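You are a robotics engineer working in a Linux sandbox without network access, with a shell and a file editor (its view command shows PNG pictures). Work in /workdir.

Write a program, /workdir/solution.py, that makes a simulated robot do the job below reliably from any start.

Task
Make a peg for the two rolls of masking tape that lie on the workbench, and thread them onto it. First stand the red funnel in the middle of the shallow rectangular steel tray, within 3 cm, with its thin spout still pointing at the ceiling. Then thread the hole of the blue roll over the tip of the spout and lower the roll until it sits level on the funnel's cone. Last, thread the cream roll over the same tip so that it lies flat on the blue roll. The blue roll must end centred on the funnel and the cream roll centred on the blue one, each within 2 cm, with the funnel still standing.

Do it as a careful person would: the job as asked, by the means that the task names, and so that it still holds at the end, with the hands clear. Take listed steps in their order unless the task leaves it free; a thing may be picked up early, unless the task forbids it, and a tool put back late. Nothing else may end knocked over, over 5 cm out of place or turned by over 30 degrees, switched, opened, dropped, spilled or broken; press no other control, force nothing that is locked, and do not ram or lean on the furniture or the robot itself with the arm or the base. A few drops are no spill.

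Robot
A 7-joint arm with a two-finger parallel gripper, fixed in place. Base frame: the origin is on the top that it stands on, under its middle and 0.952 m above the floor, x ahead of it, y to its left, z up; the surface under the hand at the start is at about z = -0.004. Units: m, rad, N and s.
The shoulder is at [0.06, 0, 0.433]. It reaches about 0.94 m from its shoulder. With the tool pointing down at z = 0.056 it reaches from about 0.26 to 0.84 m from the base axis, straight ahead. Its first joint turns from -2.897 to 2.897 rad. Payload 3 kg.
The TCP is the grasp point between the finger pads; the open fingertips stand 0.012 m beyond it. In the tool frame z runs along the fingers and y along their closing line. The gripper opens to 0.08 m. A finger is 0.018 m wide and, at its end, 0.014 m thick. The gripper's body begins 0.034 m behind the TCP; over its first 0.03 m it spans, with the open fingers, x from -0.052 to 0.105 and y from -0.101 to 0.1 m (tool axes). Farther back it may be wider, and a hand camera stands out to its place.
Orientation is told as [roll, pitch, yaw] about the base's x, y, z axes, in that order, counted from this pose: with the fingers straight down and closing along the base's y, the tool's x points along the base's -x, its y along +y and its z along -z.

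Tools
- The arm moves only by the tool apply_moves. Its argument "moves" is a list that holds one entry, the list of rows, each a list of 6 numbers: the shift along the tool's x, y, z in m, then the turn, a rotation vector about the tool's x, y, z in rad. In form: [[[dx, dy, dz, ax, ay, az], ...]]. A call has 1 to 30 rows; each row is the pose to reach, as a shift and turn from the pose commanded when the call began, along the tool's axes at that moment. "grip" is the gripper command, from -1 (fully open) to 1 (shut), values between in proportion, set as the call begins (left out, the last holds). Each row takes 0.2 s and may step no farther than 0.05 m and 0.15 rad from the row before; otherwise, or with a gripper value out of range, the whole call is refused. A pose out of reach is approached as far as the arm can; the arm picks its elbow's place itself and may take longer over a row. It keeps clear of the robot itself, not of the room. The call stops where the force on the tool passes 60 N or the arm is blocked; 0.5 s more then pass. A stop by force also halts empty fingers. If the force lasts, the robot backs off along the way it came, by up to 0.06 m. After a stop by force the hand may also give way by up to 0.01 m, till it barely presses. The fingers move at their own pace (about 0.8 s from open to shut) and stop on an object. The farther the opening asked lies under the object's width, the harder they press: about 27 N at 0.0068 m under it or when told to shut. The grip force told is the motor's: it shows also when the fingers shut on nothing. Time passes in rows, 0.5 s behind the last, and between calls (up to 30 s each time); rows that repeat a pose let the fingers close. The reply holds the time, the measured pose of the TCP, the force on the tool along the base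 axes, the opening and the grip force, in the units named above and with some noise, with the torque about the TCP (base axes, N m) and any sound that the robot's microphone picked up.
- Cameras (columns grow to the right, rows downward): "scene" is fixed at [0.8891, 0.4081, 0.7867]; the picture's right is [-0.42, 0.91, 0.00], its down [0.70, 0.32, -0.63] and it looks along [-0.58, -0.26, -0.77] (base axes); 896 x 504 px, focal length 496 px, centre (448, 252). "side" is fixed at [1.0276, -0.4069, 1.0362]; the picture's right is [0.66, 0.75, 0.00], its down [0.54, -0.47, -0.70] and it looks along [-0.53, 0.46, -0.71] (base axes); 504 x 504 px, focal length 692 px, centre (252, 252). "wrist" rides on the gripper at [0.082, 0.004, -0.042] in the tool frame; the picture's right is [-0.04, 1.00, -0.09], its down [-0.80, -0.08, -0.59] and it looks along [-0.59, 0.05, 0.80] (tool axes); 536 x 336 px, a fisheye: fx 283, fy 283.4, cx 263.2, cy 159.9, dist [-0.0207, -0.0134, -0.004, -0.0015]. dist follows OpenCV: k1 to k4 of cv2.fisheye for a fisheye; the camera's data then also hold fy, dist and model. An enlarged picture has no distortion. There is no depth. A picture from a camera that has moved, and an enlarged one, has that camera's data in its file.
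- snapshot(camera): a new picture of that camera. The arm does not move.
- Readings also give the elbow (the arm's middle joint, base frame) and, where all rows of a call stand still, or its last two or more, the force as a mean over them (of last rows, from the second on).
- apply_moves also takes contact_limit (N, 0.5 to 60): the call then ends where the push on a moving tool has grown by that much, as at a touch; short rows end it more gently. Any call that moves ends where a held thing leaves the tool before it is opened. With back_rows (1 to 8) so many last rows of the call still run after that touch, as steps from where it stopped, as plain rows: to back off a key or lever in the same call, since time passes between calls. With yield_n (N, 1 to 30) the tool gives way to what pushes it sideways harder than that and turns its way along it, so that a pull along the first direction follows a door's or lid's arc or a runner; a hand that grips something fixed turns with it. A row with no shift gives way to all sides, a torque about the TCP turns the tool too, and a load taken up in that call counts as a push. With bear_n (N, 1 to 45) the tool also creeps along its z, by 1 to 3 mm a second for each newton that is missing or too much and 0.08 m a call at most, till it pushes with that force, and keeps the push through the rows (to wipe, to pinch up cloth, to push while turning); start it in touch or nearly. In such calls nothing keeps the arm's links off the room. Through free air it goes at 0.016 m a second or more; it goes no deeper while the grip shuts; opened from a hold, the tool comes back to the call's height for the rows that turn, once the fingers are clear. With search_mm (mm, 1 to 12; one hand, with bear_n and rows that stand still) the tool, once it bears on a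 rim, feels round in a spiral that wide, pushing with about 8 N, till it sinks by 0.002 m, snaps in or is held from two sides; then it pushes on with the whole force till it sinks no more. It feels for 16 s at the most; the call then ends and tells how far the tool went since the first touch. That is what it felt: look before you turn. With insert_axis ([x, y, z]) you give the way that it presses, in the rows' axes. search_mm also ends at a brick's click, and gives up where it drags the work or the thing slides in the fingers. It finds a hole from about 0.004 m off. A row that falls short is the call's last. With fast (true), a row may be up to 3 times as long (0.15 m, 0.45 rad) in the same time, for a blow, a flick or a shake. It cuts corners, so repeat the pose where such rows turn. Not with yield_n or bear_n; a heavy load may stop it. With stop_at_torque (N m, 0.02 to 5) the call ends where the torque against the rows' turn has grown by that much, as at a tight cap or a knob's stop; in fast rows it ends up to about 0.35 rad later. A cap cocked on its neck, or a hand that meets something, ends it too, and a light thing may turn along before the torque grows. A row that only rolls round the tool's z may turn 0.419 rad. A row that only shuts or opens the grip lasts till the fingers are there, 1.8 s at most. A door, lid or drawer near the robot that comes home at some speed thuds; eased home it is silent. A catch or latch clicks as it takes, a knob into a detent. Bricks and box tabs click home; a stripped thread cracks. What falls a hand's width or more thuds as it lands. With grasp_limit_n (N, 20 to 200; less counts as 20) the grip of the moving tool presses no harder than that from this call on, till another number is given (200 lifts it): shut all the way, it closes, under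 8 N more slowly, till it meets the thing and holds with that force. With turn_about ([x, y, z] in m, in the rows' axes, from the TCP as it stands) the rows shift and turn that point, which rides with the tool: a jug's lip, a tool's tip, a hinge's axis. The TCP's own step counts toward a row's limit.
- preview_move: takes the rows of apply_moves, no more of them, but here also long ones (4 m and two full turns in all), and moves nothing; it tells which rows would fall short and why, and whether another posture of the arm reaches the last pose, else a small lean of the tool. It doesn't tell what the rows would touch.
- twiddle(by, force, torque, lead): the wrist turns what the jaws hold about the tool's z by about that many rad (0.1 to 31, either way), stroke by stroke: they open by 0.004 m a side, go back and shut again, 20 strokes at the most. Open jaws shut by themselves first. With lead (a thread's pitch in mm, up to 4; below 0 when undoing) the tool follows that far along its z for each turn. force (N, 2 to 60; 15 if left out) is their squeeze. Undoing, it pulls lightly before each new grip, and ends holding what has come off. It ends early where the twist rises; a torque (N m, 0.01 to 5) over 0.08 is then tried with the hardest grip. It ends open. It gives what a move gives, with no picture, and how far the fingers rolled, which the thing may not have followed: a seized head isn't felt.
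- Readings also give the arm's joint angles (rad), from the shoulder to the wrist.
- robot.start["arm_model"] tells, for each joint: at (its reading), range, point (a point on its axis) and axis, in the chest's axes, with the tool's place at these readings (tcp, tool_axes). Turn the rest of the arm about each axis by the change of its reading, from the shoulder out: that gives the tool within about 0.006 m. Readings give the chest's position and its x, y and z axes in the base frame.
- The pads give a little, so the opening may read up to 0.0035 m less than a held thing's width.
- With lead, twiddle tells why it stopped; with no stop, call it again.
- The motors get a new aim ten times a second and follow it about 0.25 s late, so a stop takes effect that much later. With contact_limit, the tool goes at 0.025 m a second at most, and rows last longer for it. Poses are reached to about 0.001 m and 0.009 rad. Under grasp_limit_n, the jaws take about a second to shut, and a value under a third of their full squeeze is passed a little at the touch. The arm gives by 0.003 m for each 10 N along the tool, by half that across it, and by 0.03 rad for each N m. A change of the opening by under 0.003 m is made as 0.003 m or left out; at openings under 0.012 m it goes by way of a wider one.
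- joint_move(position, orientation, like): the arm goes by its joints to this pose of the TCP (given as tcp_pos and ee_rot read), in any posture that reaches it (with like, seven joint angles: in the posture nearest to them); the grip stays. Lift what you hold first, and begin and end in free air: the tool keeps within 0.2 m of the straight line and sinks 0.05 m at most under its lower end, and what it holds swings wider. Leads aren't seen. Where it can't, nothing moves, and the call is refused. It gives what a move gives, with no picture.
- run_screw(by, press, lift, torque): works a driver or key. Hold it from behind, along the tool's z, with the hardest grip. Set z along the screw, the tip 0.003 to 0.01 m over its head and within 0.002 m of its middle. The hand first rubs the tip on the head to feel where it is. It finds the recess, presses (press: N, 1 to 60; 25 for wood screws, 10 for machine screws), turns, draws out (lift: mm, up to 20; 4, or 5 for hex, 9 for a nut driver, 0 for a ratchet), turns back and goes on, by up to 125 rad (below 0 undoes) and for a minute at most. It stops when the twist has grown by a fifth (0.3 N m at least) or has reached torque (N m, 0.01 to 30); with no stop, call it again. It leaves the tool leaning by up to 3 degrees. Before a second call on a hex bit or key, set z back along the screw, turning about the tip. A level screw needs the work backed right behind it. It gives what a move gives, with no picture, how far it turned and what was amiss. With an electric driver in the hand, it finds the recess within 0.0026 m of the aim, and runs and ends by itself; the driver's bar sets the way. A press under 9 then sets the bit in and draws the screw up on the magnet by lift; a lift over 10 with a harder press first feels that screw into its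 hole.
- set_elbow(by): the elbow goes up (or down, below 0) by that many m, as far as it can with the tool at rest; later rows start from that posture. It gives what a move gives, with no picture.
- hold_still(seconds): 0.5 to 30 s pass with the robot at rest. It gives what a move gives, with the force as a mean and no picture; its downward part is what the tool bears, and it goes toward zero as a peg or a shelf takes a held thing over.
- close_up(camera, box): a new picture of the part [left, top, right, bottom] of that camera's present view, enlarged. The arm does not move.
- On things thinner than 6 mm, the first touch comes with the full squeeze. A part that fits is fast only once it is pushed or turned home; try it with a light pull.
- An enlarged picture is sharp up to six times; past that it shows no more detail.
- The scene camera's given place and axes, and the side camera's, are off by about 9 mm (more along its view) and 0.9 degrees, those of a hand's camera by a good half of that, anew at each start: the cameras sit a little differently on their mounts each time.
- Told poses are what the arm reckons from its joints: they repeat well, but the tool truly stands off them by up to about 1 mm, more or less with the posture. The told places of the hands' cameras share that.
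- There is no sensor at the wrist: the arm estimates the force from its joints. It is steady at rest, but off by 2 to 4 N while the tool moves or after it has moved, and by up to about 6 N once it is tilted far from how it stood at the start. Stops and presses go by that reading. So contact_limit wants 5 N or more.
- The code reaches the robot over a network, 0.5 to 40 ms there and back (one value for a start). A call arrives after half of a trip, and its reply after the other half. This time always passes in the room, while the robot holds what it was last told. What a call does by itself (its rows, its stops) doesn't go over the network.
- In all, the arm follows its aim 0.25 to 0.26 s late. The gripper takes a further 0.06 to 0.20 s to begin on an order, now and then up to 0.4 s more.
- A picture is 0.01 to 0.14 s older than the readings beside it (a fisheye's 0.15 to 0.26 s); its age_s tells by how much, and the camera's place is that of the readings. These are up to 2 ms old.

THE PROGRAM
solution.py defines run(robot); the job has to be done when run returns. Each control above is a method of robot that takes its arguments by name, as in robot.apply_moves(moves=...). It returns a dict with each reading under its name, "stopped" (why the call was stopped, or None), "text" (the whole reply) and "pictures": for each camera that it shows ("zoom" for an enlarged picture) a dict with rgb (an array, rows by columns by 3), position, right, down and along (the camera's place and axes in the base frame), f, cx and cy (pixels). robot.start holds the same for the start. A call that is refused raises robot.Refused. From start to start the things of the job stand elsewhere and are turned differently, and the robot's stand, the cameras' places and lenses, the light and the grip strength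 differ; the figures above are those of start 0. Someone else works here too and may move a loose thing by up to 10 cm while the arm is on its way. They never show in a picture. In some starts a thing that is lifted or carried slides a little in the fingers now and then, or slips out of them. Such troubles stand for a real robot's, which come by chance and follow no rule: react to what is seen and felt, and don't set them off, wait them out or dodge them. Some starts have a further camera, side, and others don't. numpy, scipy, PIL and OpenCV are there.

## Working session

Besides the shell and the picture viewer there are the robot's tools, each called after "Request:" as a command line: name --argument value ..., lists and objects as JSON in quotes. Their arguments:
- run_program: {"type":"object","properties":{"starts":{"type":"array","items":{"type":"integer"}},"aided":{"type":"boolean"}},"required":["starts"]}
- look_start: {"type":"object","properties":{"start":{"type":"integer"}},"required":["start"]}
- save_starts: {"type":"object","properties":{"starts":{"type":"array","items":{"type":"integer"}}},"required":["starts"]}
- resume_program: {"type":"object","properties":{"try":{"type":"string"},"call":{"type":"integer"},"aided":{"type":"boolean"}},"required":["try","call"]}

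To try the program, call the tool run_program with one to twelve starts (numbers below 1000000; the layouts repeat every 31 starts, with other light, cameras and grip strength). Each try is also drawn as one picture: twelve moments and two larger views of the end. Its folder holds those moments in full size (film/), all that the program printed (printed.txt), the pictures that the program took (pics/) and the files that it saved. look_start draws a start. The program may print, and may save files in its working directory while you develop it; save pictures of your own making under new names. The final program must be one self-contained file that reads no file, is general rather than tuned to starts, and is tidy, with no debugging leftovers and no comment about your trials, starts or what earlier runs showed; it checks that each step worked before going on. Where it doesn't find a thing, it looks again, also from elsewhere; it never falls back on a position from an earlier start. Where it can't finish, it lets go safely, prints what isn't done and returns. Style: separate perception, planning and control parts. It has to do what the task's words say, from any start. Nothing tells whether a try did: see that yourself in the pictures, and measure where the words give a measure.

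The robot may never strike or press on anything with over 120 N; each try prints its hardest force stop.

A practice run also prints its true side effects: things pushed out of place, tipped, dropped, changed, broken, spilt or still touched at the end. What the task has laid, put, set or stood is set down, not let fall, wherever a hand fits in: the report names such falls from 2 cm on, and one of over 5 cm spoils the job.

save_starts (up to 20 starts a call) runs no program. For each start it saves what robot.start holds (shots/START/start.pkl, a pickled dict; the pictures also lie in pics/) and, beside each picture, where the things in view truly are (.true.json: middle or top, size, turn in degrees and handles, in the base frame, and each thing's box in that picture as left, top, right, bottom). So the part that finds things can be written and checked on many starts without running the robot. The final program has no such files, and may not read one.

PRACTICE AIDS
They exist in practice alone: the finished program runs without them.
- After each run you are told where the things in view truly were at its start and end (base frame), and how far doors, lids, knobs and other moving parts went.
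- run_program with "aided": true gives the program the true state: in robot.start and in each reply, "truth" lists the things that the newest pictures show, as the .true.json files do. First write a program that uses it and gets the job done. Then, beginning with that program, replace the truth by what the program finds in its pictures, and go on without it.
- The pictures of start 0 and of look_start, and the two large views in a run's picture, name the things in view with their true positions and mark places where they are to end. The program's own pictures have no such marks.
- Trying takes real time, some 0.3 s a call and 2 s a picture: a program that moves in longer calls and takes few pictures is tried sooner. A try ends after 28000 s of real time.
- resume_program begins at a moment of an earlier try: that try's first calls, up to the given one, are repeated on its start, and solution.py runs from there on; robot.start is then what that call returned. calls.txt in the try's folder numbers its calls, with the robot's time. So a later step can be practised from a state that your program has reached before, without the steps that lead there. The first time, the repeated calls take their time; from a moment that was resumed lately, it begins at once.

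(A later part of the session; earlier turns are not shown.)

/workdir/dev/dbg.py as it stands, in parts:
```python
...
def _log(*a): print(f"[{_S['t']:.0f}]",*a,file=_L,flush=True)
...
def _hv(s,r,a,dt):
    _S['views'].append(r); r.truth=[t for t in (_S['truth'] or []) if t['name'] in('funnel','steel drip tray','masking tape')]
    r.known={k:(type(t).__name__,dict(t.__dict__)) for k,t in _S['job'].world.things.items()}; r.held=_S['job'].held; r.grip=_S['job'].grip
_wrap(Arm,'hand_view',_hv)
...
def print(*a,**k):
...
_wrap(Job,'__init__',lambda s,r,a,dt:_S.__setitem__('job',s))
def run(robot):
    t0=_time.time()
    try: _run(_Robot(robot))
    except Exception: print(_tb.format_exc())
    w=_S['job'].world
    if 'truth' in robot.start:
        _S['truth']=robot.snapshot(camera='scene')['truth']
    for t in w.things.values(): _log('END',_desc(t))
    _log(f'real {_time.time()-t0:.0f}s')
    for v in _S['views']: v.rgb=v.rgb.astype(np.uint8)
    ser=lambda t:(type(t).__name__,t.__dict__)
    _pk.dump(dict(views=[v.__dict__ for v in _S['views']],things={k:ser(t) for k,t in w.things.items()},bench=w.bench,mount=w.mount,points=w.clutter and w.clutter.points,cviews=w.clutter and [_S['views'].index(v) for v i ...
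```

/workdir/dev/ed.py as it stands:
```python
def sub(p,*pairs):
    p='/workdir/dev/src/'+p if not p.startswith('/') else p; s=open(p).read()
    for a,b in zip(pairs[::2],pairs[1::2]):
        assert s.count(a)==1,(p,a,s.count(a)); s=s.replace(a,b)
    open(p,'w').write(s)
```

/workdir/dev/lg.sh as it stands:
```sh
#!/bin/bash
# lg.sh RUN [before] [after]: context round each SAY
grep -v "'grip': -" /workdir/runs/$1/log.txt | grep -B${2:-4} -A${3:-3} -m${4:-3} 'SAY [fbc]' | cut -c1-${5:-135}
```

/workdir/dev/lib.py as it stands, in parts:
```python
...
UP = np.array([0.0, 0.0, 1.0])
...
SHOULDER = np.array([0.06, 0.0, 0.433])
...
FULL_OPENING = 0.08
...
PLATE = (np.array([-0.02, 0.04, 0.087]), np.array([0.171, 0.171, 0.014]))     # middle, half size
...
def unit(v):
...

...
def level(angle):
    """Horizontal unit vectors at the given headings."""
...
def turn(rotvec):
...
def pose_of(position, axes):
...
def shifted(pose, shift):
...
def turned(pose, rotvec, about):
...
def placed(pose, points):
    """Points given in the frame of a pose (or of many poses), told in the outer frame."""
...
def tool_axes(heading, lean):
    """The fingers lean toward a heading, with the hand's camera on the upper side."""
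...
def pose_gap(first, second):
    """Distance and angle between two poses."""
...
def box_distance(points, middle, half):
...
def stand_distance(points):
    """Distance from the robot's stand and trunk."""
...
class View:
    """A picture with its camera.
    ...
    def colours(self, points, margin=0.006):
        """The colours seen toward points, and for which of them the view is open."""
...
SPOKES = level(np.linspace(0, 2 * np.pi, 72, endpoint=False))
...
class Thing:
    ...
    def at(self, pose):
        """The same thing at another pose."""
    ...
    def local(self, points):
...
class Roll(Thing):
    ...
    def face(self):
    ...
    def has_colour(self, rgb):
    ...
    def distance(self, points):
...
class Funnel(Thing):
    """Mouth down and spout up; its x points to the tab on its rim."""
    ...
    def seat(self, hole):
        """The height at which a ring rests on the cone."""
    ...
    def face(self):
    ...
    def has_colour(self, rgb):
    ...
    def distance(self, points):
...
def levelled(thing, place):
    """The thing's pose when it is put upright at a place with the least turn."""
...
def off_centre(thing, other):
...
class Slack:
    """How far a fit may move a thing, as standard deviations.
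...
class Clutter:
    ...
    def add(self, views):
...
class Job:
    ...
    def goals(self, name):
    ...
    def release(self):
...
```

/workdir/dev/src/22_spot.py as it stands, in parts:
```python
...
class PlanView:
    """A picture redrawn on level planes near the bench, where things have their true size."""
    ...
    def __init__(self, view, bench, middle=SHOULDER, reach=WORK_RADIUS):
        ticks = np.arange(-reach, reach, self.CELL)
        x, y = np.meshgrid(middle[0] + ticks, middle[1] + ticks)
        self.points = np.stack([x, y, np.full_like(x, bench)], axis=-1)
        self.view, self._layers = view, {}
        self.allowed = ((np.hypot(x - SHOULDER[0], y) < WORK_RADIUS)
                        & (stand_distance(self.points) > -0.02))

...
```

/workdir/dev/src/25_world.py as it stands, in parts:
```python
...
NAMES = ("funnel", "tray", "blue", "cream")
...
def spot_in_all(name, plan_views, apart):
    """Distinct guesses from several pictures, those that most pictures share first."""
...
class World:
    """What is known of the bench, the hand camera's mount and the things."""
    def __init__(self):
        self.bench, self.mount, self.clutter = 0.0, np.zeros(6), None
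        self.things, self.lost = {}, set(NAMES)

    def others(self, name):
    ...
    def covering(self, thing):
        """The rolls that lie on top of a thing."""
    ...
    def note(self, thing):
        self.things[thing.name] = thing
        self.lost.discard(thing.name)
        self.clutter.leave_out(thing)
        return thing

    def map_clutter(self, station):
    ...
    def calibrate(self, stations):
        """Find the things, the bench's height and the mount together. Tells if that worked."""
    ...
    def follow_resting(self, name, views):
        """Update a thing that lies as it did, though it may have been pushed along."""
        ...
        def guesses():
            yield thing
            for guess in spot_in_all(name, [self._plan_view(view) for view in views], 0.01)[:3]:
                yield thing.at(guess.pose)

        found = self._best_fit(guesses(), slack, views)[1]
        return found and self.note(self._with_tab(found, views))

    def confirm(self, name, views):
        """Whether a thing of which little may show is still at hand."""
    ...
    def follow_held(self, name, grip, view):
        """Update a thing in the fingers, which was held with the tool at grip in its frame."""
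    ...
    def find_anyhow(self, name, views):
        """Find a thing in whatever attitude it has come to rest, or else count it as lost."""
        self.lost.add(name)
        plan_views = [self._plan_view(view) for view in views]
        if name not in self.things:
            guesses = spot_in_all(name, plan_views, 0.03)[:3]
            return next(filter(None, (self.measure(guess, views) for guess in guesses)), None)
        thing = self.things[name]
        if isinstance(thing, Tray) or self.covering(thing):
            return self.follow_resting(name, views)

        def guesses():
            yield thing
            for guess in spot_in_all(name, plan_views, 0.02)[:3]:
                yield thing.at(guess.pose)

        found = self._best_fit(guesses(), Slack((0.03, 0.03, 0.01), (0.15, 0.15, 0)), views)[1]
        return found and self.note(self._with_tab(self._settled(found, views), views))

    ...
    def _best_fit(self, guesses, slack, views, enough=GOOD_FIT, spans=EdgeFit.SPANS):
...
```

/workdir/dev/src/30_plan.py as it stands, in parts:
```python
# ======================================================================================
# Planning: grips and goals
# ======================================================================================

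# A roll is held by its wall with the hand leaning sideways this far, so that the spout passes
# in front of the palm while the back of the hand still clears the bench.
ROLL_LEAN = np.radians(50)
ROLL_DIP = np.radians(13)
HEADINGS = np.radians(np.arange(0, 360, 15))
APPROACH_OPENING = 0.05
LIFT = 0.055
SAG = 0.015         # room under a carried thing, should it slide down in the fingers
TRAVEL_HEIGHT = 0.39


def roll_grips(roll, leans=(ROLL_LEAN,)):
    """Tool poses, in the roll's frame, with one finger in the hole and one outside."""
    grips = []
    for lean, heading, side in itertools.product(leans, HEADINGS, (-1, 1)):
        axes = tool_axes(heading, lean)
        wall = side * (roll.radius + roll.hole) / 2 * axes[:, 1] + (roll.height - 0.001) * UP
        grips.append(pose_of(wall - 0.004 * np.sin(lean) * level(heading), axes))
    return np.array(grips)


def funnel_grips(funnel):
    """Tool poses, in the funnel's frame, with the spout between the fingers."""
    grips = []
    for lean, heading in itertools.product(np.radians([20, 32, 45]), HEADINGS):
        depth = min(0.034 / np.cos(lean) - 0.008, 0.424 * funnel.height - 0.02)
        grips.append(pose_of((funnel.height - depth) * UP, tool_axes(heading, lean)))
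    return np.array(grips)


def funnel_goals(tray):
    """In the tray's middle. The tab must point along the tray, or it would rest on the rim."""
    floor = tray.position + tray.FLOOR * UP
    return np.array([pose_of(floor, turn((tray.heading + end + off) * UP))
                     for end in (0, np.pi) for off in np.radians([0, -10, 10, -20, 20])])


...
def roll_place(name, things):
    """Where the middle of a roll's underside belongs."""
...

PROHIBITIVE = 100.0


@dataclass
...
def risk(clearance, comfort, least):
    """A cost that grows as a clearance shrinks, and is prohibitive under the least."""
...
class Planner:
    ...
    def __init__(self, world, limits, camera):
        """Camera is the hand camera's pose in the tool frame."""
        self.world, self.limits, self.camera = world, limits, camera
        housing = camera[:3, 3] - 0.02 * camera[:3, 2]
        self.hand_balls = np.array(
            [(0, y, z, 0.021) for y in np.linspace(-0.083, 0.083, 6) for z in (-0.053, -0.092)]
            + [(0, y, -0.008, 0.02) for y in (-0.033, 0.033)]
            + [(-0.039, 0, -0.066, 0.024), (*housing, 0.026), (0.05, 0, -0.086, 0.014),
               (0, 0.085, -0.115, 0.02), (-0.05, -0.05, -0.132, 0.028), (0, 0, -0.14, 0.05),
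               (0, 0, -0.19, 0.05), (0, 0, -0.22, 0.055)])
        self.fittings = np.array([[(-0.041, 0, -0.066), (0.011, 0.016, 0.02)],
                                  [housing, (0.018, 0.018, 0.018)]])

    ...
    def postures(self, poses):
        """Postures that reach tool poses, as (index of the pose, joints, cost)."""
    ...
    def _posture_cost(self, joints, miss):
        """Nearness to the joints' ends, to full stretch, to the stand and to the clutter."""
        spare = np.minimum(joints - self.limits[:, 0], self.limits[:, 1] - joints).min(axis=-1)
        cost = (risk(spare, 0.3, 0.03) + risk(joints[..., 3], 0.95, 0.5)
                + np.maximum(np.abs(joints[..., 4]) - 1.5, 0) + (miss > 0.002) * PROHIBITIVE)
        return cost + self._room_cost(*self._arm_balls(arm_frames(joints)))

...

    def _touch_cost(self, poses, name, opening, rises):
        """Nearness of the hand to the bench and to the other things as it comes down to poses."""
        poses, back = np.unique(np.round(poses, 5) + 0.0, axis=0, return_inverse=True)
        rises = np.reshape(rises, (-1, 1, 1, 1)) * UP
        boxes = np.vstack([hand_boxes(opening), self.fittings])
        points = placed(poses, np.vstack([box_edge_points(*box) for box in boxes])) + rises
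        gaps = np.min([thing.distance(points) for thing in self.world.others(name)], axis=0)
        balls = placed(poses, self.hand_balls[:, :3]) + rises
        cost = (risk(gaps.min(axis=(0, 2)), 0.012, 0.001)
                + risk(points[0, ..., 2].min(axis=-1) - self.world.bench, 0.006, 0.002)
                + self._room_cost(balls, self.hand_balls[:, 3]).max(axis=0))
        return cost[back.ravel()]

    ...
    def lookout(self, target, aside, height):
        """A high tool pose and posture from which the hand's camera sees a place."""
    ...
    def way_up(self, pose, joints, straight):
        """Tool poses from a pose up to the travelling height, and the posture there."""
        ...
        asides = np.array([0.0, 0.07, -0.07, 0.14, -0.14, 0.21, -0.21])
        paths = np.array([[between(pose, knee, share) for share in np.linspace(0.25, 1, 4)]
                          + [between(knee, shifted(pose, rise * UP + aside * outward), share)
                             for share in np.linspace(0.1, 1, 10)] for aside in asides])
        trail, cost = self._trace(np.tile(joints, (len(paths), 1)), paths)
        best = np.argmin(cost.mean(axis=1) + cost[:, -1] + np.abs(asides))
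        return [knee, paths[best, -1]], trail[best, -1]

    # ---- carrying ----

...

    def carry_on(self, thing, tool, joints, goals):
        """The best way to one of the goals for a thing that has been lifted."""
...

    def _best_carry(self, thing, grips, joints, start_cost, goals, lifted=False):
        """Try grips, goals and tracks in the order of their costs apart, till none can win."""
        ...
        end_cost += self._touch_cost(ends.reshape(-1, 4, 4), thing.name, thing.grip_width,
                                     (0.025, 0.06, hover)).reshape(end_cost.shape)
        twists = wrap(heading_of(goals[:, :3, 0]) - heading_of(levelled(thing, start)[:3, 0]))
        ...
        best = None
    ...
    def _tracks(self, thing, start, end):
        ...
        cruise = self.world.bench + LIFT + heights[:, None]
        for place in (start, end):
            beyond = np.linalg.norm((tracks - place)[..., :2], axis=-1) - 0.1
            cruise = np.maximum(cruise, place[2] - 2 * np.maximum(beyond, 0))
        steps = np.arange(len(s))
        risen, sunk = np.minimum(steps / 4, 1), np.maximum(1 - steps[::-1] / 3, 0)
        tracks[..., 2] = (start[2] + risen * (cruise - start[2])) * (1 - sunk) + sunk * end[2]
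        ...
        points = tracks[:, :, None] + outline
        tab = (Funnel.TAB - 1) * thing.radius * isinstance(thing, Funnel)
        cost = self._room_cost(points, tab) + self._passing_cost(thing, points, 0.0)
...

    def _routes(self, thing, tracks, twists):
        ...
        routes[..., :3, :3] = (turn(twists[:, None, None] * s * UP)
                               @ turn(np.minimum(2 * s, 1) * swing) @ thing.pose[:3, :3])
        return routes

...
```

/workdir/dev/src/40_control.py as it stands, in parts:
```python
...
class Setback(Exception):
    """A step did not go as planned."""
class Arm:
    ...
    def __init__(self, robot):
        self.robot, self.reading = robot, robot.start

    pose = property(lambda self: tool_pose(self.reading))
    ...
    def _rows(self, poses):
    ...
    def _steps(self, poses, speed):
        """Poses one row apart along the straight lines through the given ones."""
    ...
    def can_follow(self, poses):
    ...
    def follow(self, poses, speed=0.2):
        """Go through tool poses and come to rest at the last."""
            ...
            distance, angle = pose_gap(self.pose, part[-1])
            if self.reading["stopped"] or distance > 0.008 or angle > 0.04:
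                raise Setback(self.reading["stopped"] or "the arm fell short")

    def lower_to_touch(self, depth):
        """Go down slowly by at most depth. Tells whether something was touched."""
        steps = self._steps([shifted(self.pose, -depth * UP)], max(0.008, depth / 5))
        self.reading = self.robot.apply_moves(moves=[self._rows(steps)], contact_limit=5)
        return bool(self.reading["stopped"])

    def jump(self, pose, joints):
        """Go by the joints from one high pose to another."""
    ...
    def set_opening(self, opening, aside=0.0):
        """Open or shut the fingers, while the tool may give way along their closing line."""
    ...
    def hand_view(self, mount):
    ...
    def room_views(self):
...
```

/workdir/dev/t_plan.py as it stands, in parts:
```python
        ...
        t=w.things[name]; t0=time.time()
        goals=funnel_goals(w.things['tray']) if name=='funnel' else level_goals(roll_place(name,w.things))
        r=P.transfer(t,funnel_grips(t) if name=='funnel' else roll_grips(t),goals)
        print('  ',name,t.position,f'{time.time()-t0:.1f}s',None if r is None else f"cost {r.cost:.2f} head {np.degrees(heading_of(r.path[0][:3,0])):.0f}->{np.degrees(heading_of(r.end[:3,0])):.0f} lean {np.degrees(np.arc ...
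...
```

```bash
cd /workdir
python - <<'EOF'
import sys; sys.path.insert(0,'dev')
from ed import sub
s=open('dev/src/30_plan.py').read()
b=s.index('# ======================================================================================\n# Planning: ways')
s='''# ======================================================================================
# Planning: grips
# ======================================================================================

# A roll is held by its wall with the hand leaning sideways this far, so that the spout passes
# in front of the palm while the back of the hand still clears the bench.
ROLL_LEAN = np.radians(50)
HEADINGS = np.radians(np.arange(0, 360, 15))
GRIP_PLAY = 0.016       # by how much the fingers are wider than a thing as they come down to it


def wall_grips(roll, lean, cant=0.0, outward=-0.001, depth=0.003):
    """Tool poses, in the roll's frame, with one finger in the hole and one outside.

    With a cant, the fingers point toward the roll's middle, which lengthens the arm's reach.
    """
    grips = []
    for heading, side in itertools.product(HEADINGS, (-1, 1)):
        axes = tool_axes(heading, lean)
        radial = side * axes[:, 1]
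        wall = ((roll.radius + roll.hole) / 2 + outward) * radial + (roll.height - depth) * UP
        grips.append(pose_of(wall - 0.004 * np.sin(lean) * level(heading),
                             turn(cant * np.cross(UP, radial)) @ axes))
    return grips


def spout_grips(funnel, lean, depth=1.0, short=0.0):
    """Tool poses, in the funnel's frame, on the spout and clear of its tip and of the cone."""
    depth = min(depth, 0.034 / np.cos(lean) - 0.008, 0.424 * funnel.height - 0.02)
    return [pose_of((funnel.height - depth) * UP - short * level(heading), tool_axes(heading, lean))
            for heading in HEADINGS]


def placing_grips(thing):
    """The grips by which a thing can be put in its place."""
    if isinstance(thing, Roll):
        return np.array(wall_grips(thing, ROLL_LEAN))
    return np.vstack([spout_grips(thing, lean) for lean in np.radians([20, 32, 45])])


def fetching_grips(thing):
    """All grips that will do to bring a thing out of an awkward place or attitude."""
    if isinstance(thing, Roll):
        more = (wall_grips(thing, 0.0) + wall_grips(thing, ROLL_LEAN / 2)
                + wall_grips(thing, 0.0, cant=np.radians(28), outward=0.005, depth=-0.002))
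    else:
        more = (spout_grips(thing, np.radians(47), depth=0.012, short=0.005)
                + spout_grips(thing, np.radians(-62)) * int(thing.tilt > 1))
    return np.vstack([placing_grips(thing), more])


def closed_grip(thing, grip):
    """A grip once the pads have turned and drawn the thing square between them."""
    closing = unit(grip[:3, 1] * (1, 1, 0))
    aside = grip[:3, 3] @ closing
    wall = (thing.radius + thing.hole) / 2 - 0.001 if isinstance(thing, Roll) else 0.0
    swing = unit(np.cross(grip[:3, 1], closing)) * abs(np.arcsin(grip[2, 1]))
    return shifted(turned(grip, swing, grip[:3, 3]), (np.sign(aside) * wall - aside) * closing)


def approach_direction(thing):
    return thing.axis if thing.tilt < 1 else UP


# ======================================================================================
# Planning: goals
# ======================================================================================

STEPS = ("funnel", "blue", "cream")
BASES = {"funnel": "tray", "blue": "funnel", "cream": "blue"}
ROLL_DIP = np.radians(12)
LIFT = 0.055
SAG = 0.015             # room under a carried thing, should it slide down in the fingers


def level_goals(place):
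    return np.array([pose_of(place, turn(heading * UP)) for heading in HEADINGS])


def goals_of(name, things):
    """The poses, all at one place, in which a thing may end."""
    base = things[BASES[name]]
    if name == "funnel":        # its tab must point along the tray, or it would rest on the rim
        return np.array([pose_of(base.position + base.FLOOR * UP, turn((base.heading + off) * UP))
                         for off in np.radians([0, -12, 12, 180, 168, 192])])
    rise = base.seat(things[name].hole) if name == "blue" else base.height
    return level_goals(base.position + rise * UP)


def is_in_place(name, things):
    thing, place = things[name], goals_of(name, things)[0, :3, 3]
    return (off_centre(thing, things[BASES[name]]) < (0.024 if name == "funnel" else 0.013)
            and abs(thing.position[2] - place[2]) < 0.008 and thing.tilt < np.radians(6.5))


def dipped(tool, place, hole):
    """A tool pose that holds a roll level at a place on the cone, with the held side raised.

    The finger in the hole would meet the cone before the roll does. So the far side of the hole
    goes to its seat first, and the held side follows when the fingers open.
    """
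    toward = unit((tool[:3, 3] - place) * (1, 1, 0))
    return turned(tool, ROLL_DIP * np.cross(toward, UP), place - hole * toward)


def in_the_way(name, world):
    """The rolls that lie on a thing or in its place, the highest first."""
    thing, place = world.things[name], goals_of(name, world.things)[0, :3, 3]

    def overlaps(roll, middle):
        gaps = np.linalg.norm((placed(roll.pose, roll.face()) - middle)[:, :2], axis=1)
        return gaps.min() < thing.radius + 0.004

    rolls = [other for other in world.others(name) if other.name in STEPS[STEPS.index(name):]
             and (overlaps(other, place) or overlaps(other, thing.position)
                  and other.position[2] > thing.position[2] + 0.003)]
    return [roll.name for roll in sorted(rolls, key=lambda roll: -roll.position[2])]


def is_threaded(thing, funnel):
    middle = funnel.local(thing.position + thing.height / 2 * thing.axis)
    return (isinstance(thing, Roll) and np.hypot(*middle[:2]) < thing.hole
            and 0 < middle[2] < funnel.height)


def headroom(thing, funnel):
    """How far a thing must rise from where it rests before it may go sideways."""
    if is_threaded(thing, funnel):
        return funnel.position[2] + funnel.height + 0.03 - thing.position[2]
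    return LIFT


def lift_shifts(thing, funnel):
    """The shifts by which a thing is taken up; from under the robot's plate it comes out first."""
    nearest = np.clip(thing.position, PLATE[0] - PLATE[1], PLATE[0] + PLATE[1])
    away = (thing.position - nearest) * (1, 1, 0)
    out = unit(away) * max(thing.radius + 0.025 - np.linalg.norm(away), 0)
    return [0.03 * UP, 0.03 * UP + out, headroom(thing, funnel) * UP + out]


def free_places(name, world):
    """Bare places on the bench where a thing can be put aside, the best first."""
    thing, tray = world.things[name], world.things["tray"]
    # Whatever lies between the robot's foot and places where things stood is on the bench.
    corners = [world.bench * UP, *world.first_places.values()]
    places = np.mean(list(itertools.combinations_with_replacement(corners, 8)), axis=1)
    disc = np.vstack([share * (thing.radius + 0.02) * SPOKES[::4] for share in (0.5, 1.0)])
    points = places[:, None] + disc + 0.015 * UP
    room = np.min([other.distance(points) for other in world.others(name)]
                  + [world.clutter.distance(points), stand_distance(points + 0.07 * UP),
                     box_distance(tray.local(points), 0.0, tray.size)], axis=(0, 2))
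    cost = (risk(room, 0.07, 0.005) + 6 * np.abs(np.hypot(*(places - SHOULDER).T[:2]) - 0.5)
            + np.linalg.norm(places - thing.position, axis=1))
    while cost.min() < PROHIBITIVE:
        place = places[cost.argmin()]
        cost += (np.linalg.norm(places - place, axis=1) < 0.1) * PROHIBITIVE
        yield place


'''+s[b:]
a=s.index('    # ---- carrying'); b=s.index('    def carry_on')
s=s[:a]+'''    # ---- taking and carrying ----

    def best_grips(self, thing, grips):
        """Those of the grips that the arm can take, with postures and costs, the best first."""
        poses = thing.pose @ grips
        lowest = 0.025 if is_threaded(thing, self.world.things["funnel"]) else 0.0
        shifts = np.outer((lowest, 0.03, 0.06), approach_direction(thing))
        touch = self._touch_cost(poses, thing.name, thing.grip_width + GRIP_PLAY,
                                 np.vstack([shifts, shifts[-1] + np.outer((0.04, 0.08), UP)]))
        for pose in self.failed_grips:
            touch += [3.0 * np.less(pose_gap(pose, other), (0.04, 0.4)).all() for other in poses]
        touch += 40 * grips[:, :2, 3] @ -thing.pose[2, :2] + 2 * np.sin(thing.tilt)     # high side
        usable = np.flatnonzero(touch < PROHIBITIVE)
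        index, joints, cost = self.postures(poses[usable])
        cost += touch[usable[index]]
        order = np.argsort(cost)[:100]
        return grips[usable[index[order]]], joints[order], cost[order]

    def transfer(self, thing, grips, goals):
        """The best way to take a resting thing by one of the grips to one of the goals."""
        grips, joints, cost = self.best_grips(thing, grips)
        return self._best_carry(thing, grips, joints, cost, goals) if len(grips) else None

'''+s[b:]
open('dev/src/30_plan.py','w').write(s)
sub('30_plan.py',
"PROHIBITIVE = 100.0\n","PROHIBITIVE = 100.0\nTRAVEL_HEIGHT = 0.39\n",
"        self.world, self.limits, self.camera = world, limits, camera\n","        self.world, self.limits, self.camera = world, limits, camera\n        self.failed_grips = []\n",
"def _touch_cost(self, poses, name, opening, rises):","def _touch_cost(self, poses, name, opening, shifts):",
"        rises = np.reshape(rises, (-1, 1, 1, 1)) * UP\n","        rises = shifts[:, None, None]\n",
"""        gaps = np.min([thing.distance(points) for thing in self.world.others(name)], axis=0)
""","""        gaps = np.min([thing.distance(points) + 0.004 * isinstance(thing, Funnel)   # it gives way
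                       for thing in self.world.others(name)], axis=0)
""",
"self.world.bench, 0.006, 0.002)","self.world.bench, 0.005, 0.0)",
"(0.025, 0.06, hover)).reshape","np.outer((0.025, 0.06, hover), UP)).reshape",
"risk(joints[..., 3], 0.95, 0.5)","risk(joints[..., 3], 0.95, 0.49)",
"""        for place in (start, end):
            beyond = np.linalg.norm((tracks - place)[..., :2], axis=-1) - 0.1
            cruise = np.maximum(cruise, place[2] - 2 * np.maximum(beyond, 0))
""","""        for place in (start, end):
            beyond = np.linalg.norm((tracks - place)[..., :2], axis=-1) - 0.1
            cruise = np.maximum(cruise, place[2] - 2 * np.maximum(beyond, 0))
        cruise = np.maximum(cruise, start[2] * (thing.tilt > 0.3))
""",
"turn(np.minimum(2 * s, 1) * swing)","turn(np.minimum(1.4 * s, 1) * swing)",
"        tab = (Funnel.TAB - 1)","        points[..., 2] -= thing.radius * np.sin(thing.tilt) * (1 - s)\n        tab = (Funnel.TAB - 1)",
)
sub('40_control.py',
'''    def lower_to_touch(self, depth):
        """Go down slowly by at most depth. Tells whether something was touched."""
        steps = self._steps([shifted(self.pose, -depth * UP)], max(0.008, depth / 5))
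        self.reading = self.robot.apply_moves(moves=[self._rows(steps)], contact_limit=5)
        return bool(self.reading["stopped"])
''','''    def feel_toward(self, pose, speed, near):
        """Go slowly to a pose, or till something is touched. Gives the distance that is left.

        The force is only an estimate, so a touch that is not near the pose is tried once more.
        """
        for limit in (5, 9):
            steps = self._steps([pose], max(speed, pose_gap(self.pose, pose)[0] / 5))
            self.reading = self.robot.apply_moves(moves=[self._rows(steps)], contact_limit=limit)
            left = pose_gap(self.pose, pose)[0]
            if left < near:
                break
        return left
''',
"""            if self.reading["stopped"] or distance > 0.008 or angle > 0.04:
""","""            reached = np.argmin([sum(pose_gap(self.pose, step)) for step in part])
            self.trail += part[:reached + 1]
            if self.reading["stopped"] or distance > 0.008 or angle > 0.04:
""",
"        self.robot, self.reading = robot, robot.start\n","        self.robot, self.reading, self.trail = robot, robot.start, []\n")
sub('25_world.py',
"        self.things, self.lost = {}, set(NAMES)\n","        self.things, self.first_places, self.lost = {}, {}, set(NAMES)\n",
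"        self.lost.discard(thing.name)\n","        self.first_places.setdefault(thing.name, thing.position)\n        self.lost.discard(thing.name)\n",
"""        if isinstance(thing, Tray) or self.covering(thing):
            return self.follow_resting(name, views)
""","""        if isinstance(thing, Tray):
            return self.follow_resting(name, views)
        for cover in self.covering(thing):      # too little of it shows for a free fit
            axes = cover.pose[:3, :3] if isinstance(thing, Roll) else thing.pose[:3, :3]
            self.things[name] = thing.at(pose_of(thing.position, axes))
            if cover.tilt < 0.25 and self.follow_resting(name, views):
                return self.things[name]
""",
"""                yield thing.at(guess.pose)

        found = self._best_fit(guesses(), Slack((0.03, 0.03, 0.01), (0.15, 0.15, 0)), views)[1]
""","""                yield thing.at(guess.pose)
            yield from tumbled_guesses(thing, views, plan_views[0].middle)

        found = self._best_fit(guesses(), Slack((0.03, 0.03, 0.01), (0.2, 0.2, 0.2)), views)[1]
""")
sub('22_spot.py',
"        self.view, self._layers = view, {}\n","        self.view, self.middle, self._layers = view, np.r_[middle[:2], bench], {}\n")
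open('dev/src/22_spot.py','a').write('''def tumbled_guesses(thing, views, middle):
    """A thing in those poses, leaning or tipped over, that best match where its colour shows."""
    cell, reach, border = 0.005, 70, 30
    ticks = np.arange(-reach - border, reach + border)
    cells = np.stack(np.meshgrid(ticks, ticks, np.arange(28), indexing="ij"), axis=-1)
    looks = [view.colours(middle + cell * cells) for view in views]
    match = np.prod([np.where(shown, thing.has_colour(rgb), 0.4) + 0.3 for rgb, shown in looks], 0)
    match = match.astype(np.float32)

    def mean_at(points):
        steps = np.round(points / cell).astype(int) + (border, border, 0)
        return np.mean([match[x:x + 2 * reach, y:y + 2 * reach, np.clip(z, 0, 27)]
                        for x, y, z in steps], axis=0)

    halo = (thing.radius + 0.018) * SPOKES[::4] + 0.013 * UP
    if isinstance(thing, Roll):
        halo = np.vstack([halo, 0.015 * SPOKES[::8] + thing.height * UP])
        attitudes = itertools.product((8, 22, 36, 50, 64), (0.0, 0.02, 0.04))
    else:
        attitudes = itertools.product((8, 25, 100, 112), (0.0, 0.015))
    found = []
    for (degrees, rise), heading in itertools.product(attitudes, np.arange(16) * np.pi / 8):
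        tilt = np.radians(degrees)
        pose = pose_of((rise + thing.radius * np.sin(tilt)) * UP, turn(tilt * level(heading)))
        score = mean_at(placed(pose, thing.face())) - mean_at(placed(pose, halo))
        best = np.r_[np.unravel_index(score.argmax(), score.shape), reach] - reach
        found.append((score.max(), thing.at(shifted(pose, middle + cell * best))))
    return [guess for _, guess in sorted(found, key=lambda guess: -guess[0])[:8]]


''')
EOF
cat > dev/src/50_job.py <<'EOF'
# ======================================================================================
# Control: looking about
# ======================================================================================

class Scout:
    """Takes the hand's camera round and keeps the world up to date."""

    STEEP = ((0.1, 0.48), (-0.1, 0.55))         # lookouts: how far aside and how high the camera is
    SLANTING = ((0.24, 0.45), (-0.24, 0.45))

    def __init__(self, arm, world, planner):
        self.arm, self.world, self.planner = arm, world, planner

    def rise(self):
        if self.arm.pose[2, 3] < TRAVEL_HEIGHT - 0.04:
            self.arm.follow(self.planner.way_up(self.arm.pose, self.arm.joints, 0.12)[0])

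    def survey(self):
        """Find the things, and map what else stands about."""
        stations = []
        for places in (self._sightings(NAMES, 1), self._all_round()):
            stations += [station for place in places
                         for station in self._look_at(place, self.STEEP, parallax=True)]
            if self.world.calibrate(stations):
                return
        raise Setback("the things are not to be seen")

    def inspect(self, place):
        """Look at a place, and update all things that were near it."""
        views = [station[0] for station in self._look_at(place, self.SLANTING)]
        for name in ("cream", "blue", "funnel", "tray"):
            thing = self.world.things.get(name)
            if thing and np.linalg.norm((thing.position - place)[:2]) < 0.2:
                self.world.find_anyhow(name, views)

    def search(self, name):
        """Look for a thing where it was, where the room's cameras suggest, and all round."""
        last = [self.world.things[name].position] if name in self.world.things else []
        for place in itertools.chain(last, self._sightings([name], 3), self._all_round()):
            stations = self._look_at(place, self.STEEP, parallax=not last)
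            found = self.world.find_anyhow(name, [station[0] for station in stations])
            for station in stations if not last else ():
                self.world.map_clutter(station)
            if found:
                return

    def _sightings(self, names, count):
        self.rise()
        plan_views = [PlanView(view, self.world.bench) for view in self.arm.room_views()]
        for name in names:
            for guess in spot_in_all(name, plan_views, 0.09)[:count]:
                yield guess.position

    def _all_round(self):
        headings = sorted(np.arange(-3, 4) * 0.65, key=lambda turn: abs(turn - self.arm.joints[0]))
        for heading, radius in itertools.product(headings, (0.35, 0.72)):
            yield SHOULDER * (1, 1, 0) + radius * level(heading)

    def _look_at(self, place, lookouts, parallax=False):
        """Views of a place from the lookouts, each as a list of views a little apart."""
        self.rise()
        if self.arm.opening < FULL_OPENING - 0.005:
            self.arm.set_opening(FULL_OPENING)
        stations = []
        lookouts = [self.planner.lookout(place * (1, 1, 0), *lookout) for lookout in lookouts]
        for pose, joints in sorted(filter(None, lookouts),
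                                   key=lambda lookout: np.abs(lookout[1] - self.arm.joints).max()):
            try:
                self.arm.jump(pose, joints)
                station = [self.arm.hand_view(self.world.mount)]
                for direction in station[0].axes.T[:2] if parallax else ():
                    self.arm.follow([shifted(pose, 0.035 * direction)])
                    station.append(self.arm.hand_view(self.world.mount))
                stations.append(station)
            except Setback as setback:
                print(f"a lookout was left out: {setback}")
        return stations


# ======================================================================================
# Control: handling
# ======================================================================================

class Handler:
    """Picks things up, carries them and sets them down, with a look at every stage."""

    def __init__(self, arm, world, planner, scout):
        self.arm, self.world, self.planner, self.scout = arm, world, planner, scout
        self.held, self.grip, self.taken_at = None, None, None
        self.fallen = set()     # things that left the fingers before they were set down

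    def put_in_place(self, name):
        thing, things = self.world.things[name], self.world.things
        if name == "blue" and is_threaded(thing, things["funnel"]):
            return self._reseat(thing)
        plan = self.planner.transfer(thing, placing_grips(thing), goals_of(name, things))
        if plan is None:
            return self.put_aside(name)
        self._pick_up(thing, plan.grip, plan.joints, lift_shifts(thing, things["funnel"]))
        for _ in range(3):
            self._carry(goals_of(name, things))
            target = self._aim()
            if np.linalg.norm((target - self.arm.pose)[:2, 3]) < 0.02:
                return self._set_down(target)
        raise Setback("it cannot be brought over its place")

    def put_aside(self, name):
        """Stand a thing on a bare place of the bench."""
        thing = self.world.things[name]
        for place in itertools.islice(free_places(name, self.world), 4):
            plan = self.planner.transfer(thing, fetching_grips(thing), level_goals(place))
            if plan is not None:
                shifts = lift_shifts(thing, self.world.things["funnel"])
                self._pick_up(thing, plan.grip, plan.joints, shifts)
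                self._carry(level_goals(place))
                target = levelled(self._look_at_load()[0], place) @ self.grip
                return self._land(target)
        raise Setback("there is no clear way to take it")

    def let_go(self):
        """After a setback, put back what is in the fingers, by the way that it came."""
        if self.held is None:
            return
        way_back = [pose for pose in self.arm.trail[::-1] if pose[2, 3] > self.taken_at[2, 3] + 0.025]
        try:
            self._check_hold()
            self.arm.follow([self.arm.pose] + way_back, speed=0.1)
            landing = shifted(self.taken_at, -0.002 * UP)
        except Setback:
            landing = shifted(self.arm.pose, (self.taken_at - self.arm.pose)[2, 3] * UP)
        if self._holds():
            self.planner.failed_grips.append(self.taken_at)
            self.arm.feel_toward(landing, speed=0.015, near=0.02)
        else:
            self.fallen.add(self.held)
        self._release()

    def _reseat(self, roll):
        """Lift a roll that hangs on the cone a little, and lower it properly."""
        grips, joints, _ = self.planner.best_grips(
            roll, np.array(wall_grips(roll, ROLL_LEAN, outward=0.005)))
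        if not len(grips):
            raise Setback("there is no clear way to take it")
        self._pick_up(roll, grips[0], joints[0], [0.012 * UP], shortfall=0.014)
        self._land(self._aim())

    def _pick_up(self, thing, grip, joints, shifts, shortfall=0.005):
        pose, direction = thing.pose @ grip, approach_direction(thing)
        self.planner.failed_grips.append(pose)
        way, joints = self.planner.way_up(shifted(pose, 0.055 * direction), joints, 0.07)
        self.scout.rise()
        self.arm.jump(way[-1], joints)
        self.arm.follow(way[:1])
        seen = self._look_again(thing)
        self.arm.set_opening(thing.grip_width + GRIP_PLAY)
        self.arm.follow([shifted(pose, seen.position - thing.position + 0.055 * direction)], 0.08)
        seen = self._look_again(thing)
        target = shifted(pose, seen.position - thing.position)
        if self.arm.feel_toward(target, speed=0.025, near=0.002) > shortfall:
            self.arm.follow([shifted(self.arm.pose, 0.03 * direction)], speed=0.05)
            raise Setback("the fingers did not get down to it")
        self.planner.failed_grips.pop()
        self.held, self.taken_at, self.arm.trail = thing.name, self.arm.pose, []
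        self.grip = closed_grip(thing, np.linalg.inv(seen.pose) @ self.taken_at)
        self.arm.set_opening(0.0)
        self._check_hold()
        self.arm.follow([shifted(self.taken_at, shift) for shift in shifts], speed=0.06)

    def _look_again(self, thing):
        seen = self.world.follow_resting(thing.name, [self.arm.hand_view(self.world.mount)])
        if seen is None or np.linalg.norm(seen.position - thing.position) > 0.015:
            raise Setback("it is no longer where it was")
        return seen

    def _holds(self):
        return abs(self.arm.opening - self.world.things[self.held].grip_width) < 0.009

    def _check_hold(self):
        if not self._holds():
            raise Setback("it is not in the fingers")

    def _look_at_load(self):
        """See how the held thing sits in the fingers now."""
        self._check_hold()
        view = self.arm.hand_view(self.world.mount)
        thing = self.world.follow_held(self.held, self.grip, view)
        if thing is None:
            raise Setback("it cannot be made out in the fingers")
        self.grip = np.linalg.inv(thing.pose) @ view.tool
        return thing, view

    def _carry(self, goals):
        thing, view = self._look_at_load()
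        plan = self.planner.carry_on(thing, view.tool, self.arm.joints, goals)
        if plan is None or not self.arm.can_follow([*plan.path, plan.end]):
            raise Setback("there is no clear way to carry it")
        self.arm.follow(plan.path, speed=0.12)

    def _aim(self):
        """Look at the load and at what lies under it. Gives the tool's pose for setting it down."""
        thing, view = self._look_at_load()
        if not self.world.confirm(BASES[thing.name], [view]):
            raise Setback(f"the {BASES[thing.name]} is not where it was")
        place = goals_of(thing.name, self.world.things)[0, :3, 3]
        target = levelled(thing, place) @ self.grip
        return dipped(target, place, thing.hole) if thing.name == "blue" else target

    def _set_down(self, target):
        height = self.arm.pose[2, 3] - target[2, 3]
        self.arm.follow([shifted(target, max(height, 0.035) * UP)], speed=0.06)
        if self.arm.feel_toward(shifted(target, 0.035 * UP), speed=0.025, near=0.004) > 0.004:
            raise Setback("it met something on its way down")
        self._land(self._aim())

    def _land(self, target):
        """Set the load down at a tool pose that lies just under the present one."""
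        if np.linalg.norm((target - self.arm.pose)[:2, 3]) > 0.025:
            raise Setback("it is not over its place")
        self.arm.follow([shifted(target, 0.01 * UP)], speed=0.03)
        if self.arm.feel_toward(shifted(target, -0.002 * UP), speed=0.005, near=0.008) > 0.009:
            raise Setback("it does not go down to its place")
        self._check_hold()
        self.fallen.discard(self.held)
        self._release()

    def _release(self):
        thing = self.world.things[self.held]
        self.world.things[self.held] = thing.at(self.arm.pose @ np.linalg.inv(self.grip))
        if isinstance(thing, Funnel):
            self.arm.set_opening(thing.grip_width + 0.03)
        else:       # the finger in the hole keeps its place
            outward = np.sign(self.grip[:3, 3] @ self.grip[:3, 1])
            self.arm.set_opening(thing.grip_width + 0.009, 0.005 * outward)
        self.held = None
        self.arm.follow([shifted(self.arm.pose, 0.03 * UP)], speed=0.04)


# ======================================================================================
# The job
# ======================================================================================

class Job:
    MOST_TURNS = 14
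    WORDS = {"funnel": "standing the funnel in the middle of the tray",
             "blue": "seating the blue roll on the funnel",
             "cream": "laying the cream roll on the blue one"}

    def __init__(self, robot):
        self.arm, self.world = Arm(robot), World()
        camera = np.linalg.inv(self.arm.pose) @ View(robot.start["pictures"]["wrist"]).told
        self.planner = Planner(self.world, np.array(robot.start["arm_model"]["range"]), camera)
        self.scout = Scout(self.arm, self.world, self.planner)
        self.handler = Handler(self.arm, self.world, self.planner, self.scout)

    def work(self):
        self.scout.survey()
        for _ in range(self.MOST_TURNS):
            for name in ("cream", "blue", "funnel", "tray"):
                if name in self.world.lost:
                    self.scout.search(name)
            undone = self.undone()
            if not undone or self.world.lost & {undone[0], BASES[undone[0]]}:
                return
            self._take_turn(undone[0])

    def undone(self):
        """The steps from the first one on that the latest looks do not show to be done."""
        def done(name):
            return (not self.world.lost & {name, BASES[name]} and name not in self.handler.fallen
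                    and is_in_place(name, self.world.things))
        return list(itertools.dropwhile(done, STEPS))

    def _take_turn(self, step):
        """Do a step or clear the way for it, then look at what has come of that."""
        name = next(iter(in_the_way(step, self.world)), step)
        try:
            if name == step:
                self.handler.put_in_place(name)
            else:
                self.handler.put_aside(name)
        except Setback as setback:
            print(f"{name}: {setback}")
            self.handler.let_go()
        thing, tray = self.world.things[name], self.world.things["tray"]
        self.scout.inspect(thing.position)
        if off_centre(thing, tray) > 0.19:
            self.scout.inspect(tray.position)


def run(robot):
    job = Job(robot)
    try:
        job.work()
    except (Setback, robot.Refused) as trouble:
        print(f"Stopped: {trouble}")
    if job.world.lost:
        print("Not found:", ", ".join(sorted(job.world.lost)))
    undone = [job.WORDS[name] for name in job.undone()]
    print("Not done: " + "; ".join(undone) if undone else "Done: both rolls are on the funnel.")
EOF
python - <<'EOF'
import sys; sys.path.insert(0,'/workdir/dev')
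from ed import sub
sub('/workdir/dev/dbg.py',"r.held=_S['job'].held; r.grip=_S['job'].grip","r.held=_S['job'].handler.held; r.grip=_S['job'].handler.grip",
"def run(robot):","""INJECT=None
if INJECT:
    _rng=np.random.default_rng(); _carry=Handler._carry; _todo=dict(INJECT)
    def _bad_carry(s,goals):
        if s.held not in _todo: return _carry(s,goals)
        f=s.arm.follow; lo,hi=_todo.pop(s.held)
        def g(poses,speed=0.2):
            del s.arm.follow; st=s.arm._steps(poses,0.04); dd=_rng.uniform(lo,hi)
            k=next((i for i,p in enumerate(st) if np.linalg.norm((p-st[-1])[:2,3])<=dd),len(st)-1)
            f(st[:k+1],speed); _log('INJECT',s.held,round(dd,3)); s.arm.set_opening(s.arm.opening+0.006); s.arm.set_opening(0); raise Setback('injected drop')
        s.arm.follow=g; _carry(s,goals)
    Handler._carry=_bad_carry
def run(robot):""")
sub('/workdir/dev/t_plan.py',"funnel_goals(w.things['tray']) if name=='funnel' else level_goals(roll_place(name,w.things))","goals_of(name,w.things)",
"funnel_grips(t) if name=='funnel' else roll_grips(t),goals)","placing_grips(t),goals)\n        if r is None: print('relay'); r=P.transfer(t,fetching_grips(t),level_goals(np.array([0.7,-0.05,w.bench])))")
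EOF
dev/build.sh; python dev/t_plan.py | grep -E -A1 'None|relay|cost [2-9]|[2-9]\.[0-9]s|looks.*0[],]'
```

```text
Traceback (most recent call last):
  File "/workdir/dev/t_plan.py", line 18, in <module>
    print(s,'looks',[int(P.lookout(t.position,*l) is not None) for t in w.things.values() for l in Job.STEEP+Job.SLANTING])
                                                                                                   ^^^^^^^^^
AttributeError: type object 'Job' has no attribute 'STEEP'
```

```bash
cd /workdir && ls && ls dev dev/src && wc -l dev/src/* && cat dev/build.sh
```

```text
dev
log.txt
pics
runs
shots
solution.py
start0
dev:
base.py
build.sh
cal18.pkl
cal3.pkl
cal4.pkl
cal6.pkl
dbg.py
ed.py
k1.py
ld.py
lg.sh
lib.py
m1.py
pts18.pkl
pts3.pkl
pts4.pkl
pts6.pkl
src
t_cal.py
t_look.py
t_plan.py
t_prof.py
t_spot.py
t_st.py
viz.py

dev/src:
00_head.py
10_geometry.py
20_views.py
21_things.py
22_spot.py
23_fit.py
24_clutter.py
25_world.py
30_plan.py
40_control.py
50_job.py
   14 dev/src/00_head.py
  147 dev/src/10_geometry.py
   96 dev/src/20_views.py
  179 dev/src/21_things.py
  125 dev/src/22_spot.py
  182 dev/src/23_fit.py
  101 dev/src/24_clutter.py
  195 dev/src/25_world.py
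  410 dev/src/30_plan.py
   87 dev/src/40_control.py
  299 dev/src/50_job.py
 1835 total
#!/bin/bash
# build.sh [final]: lib.py = clean program; solution.py = lib + debug wrapper (or clean when 'final')
cd /workdir; cat dev/src/*.py > dev/lib.py
if [ "$1" = final ]; then cp dev/lib.py solution.py; else cat dev/lib.py dev/dbg.py > solution.py; fi
```

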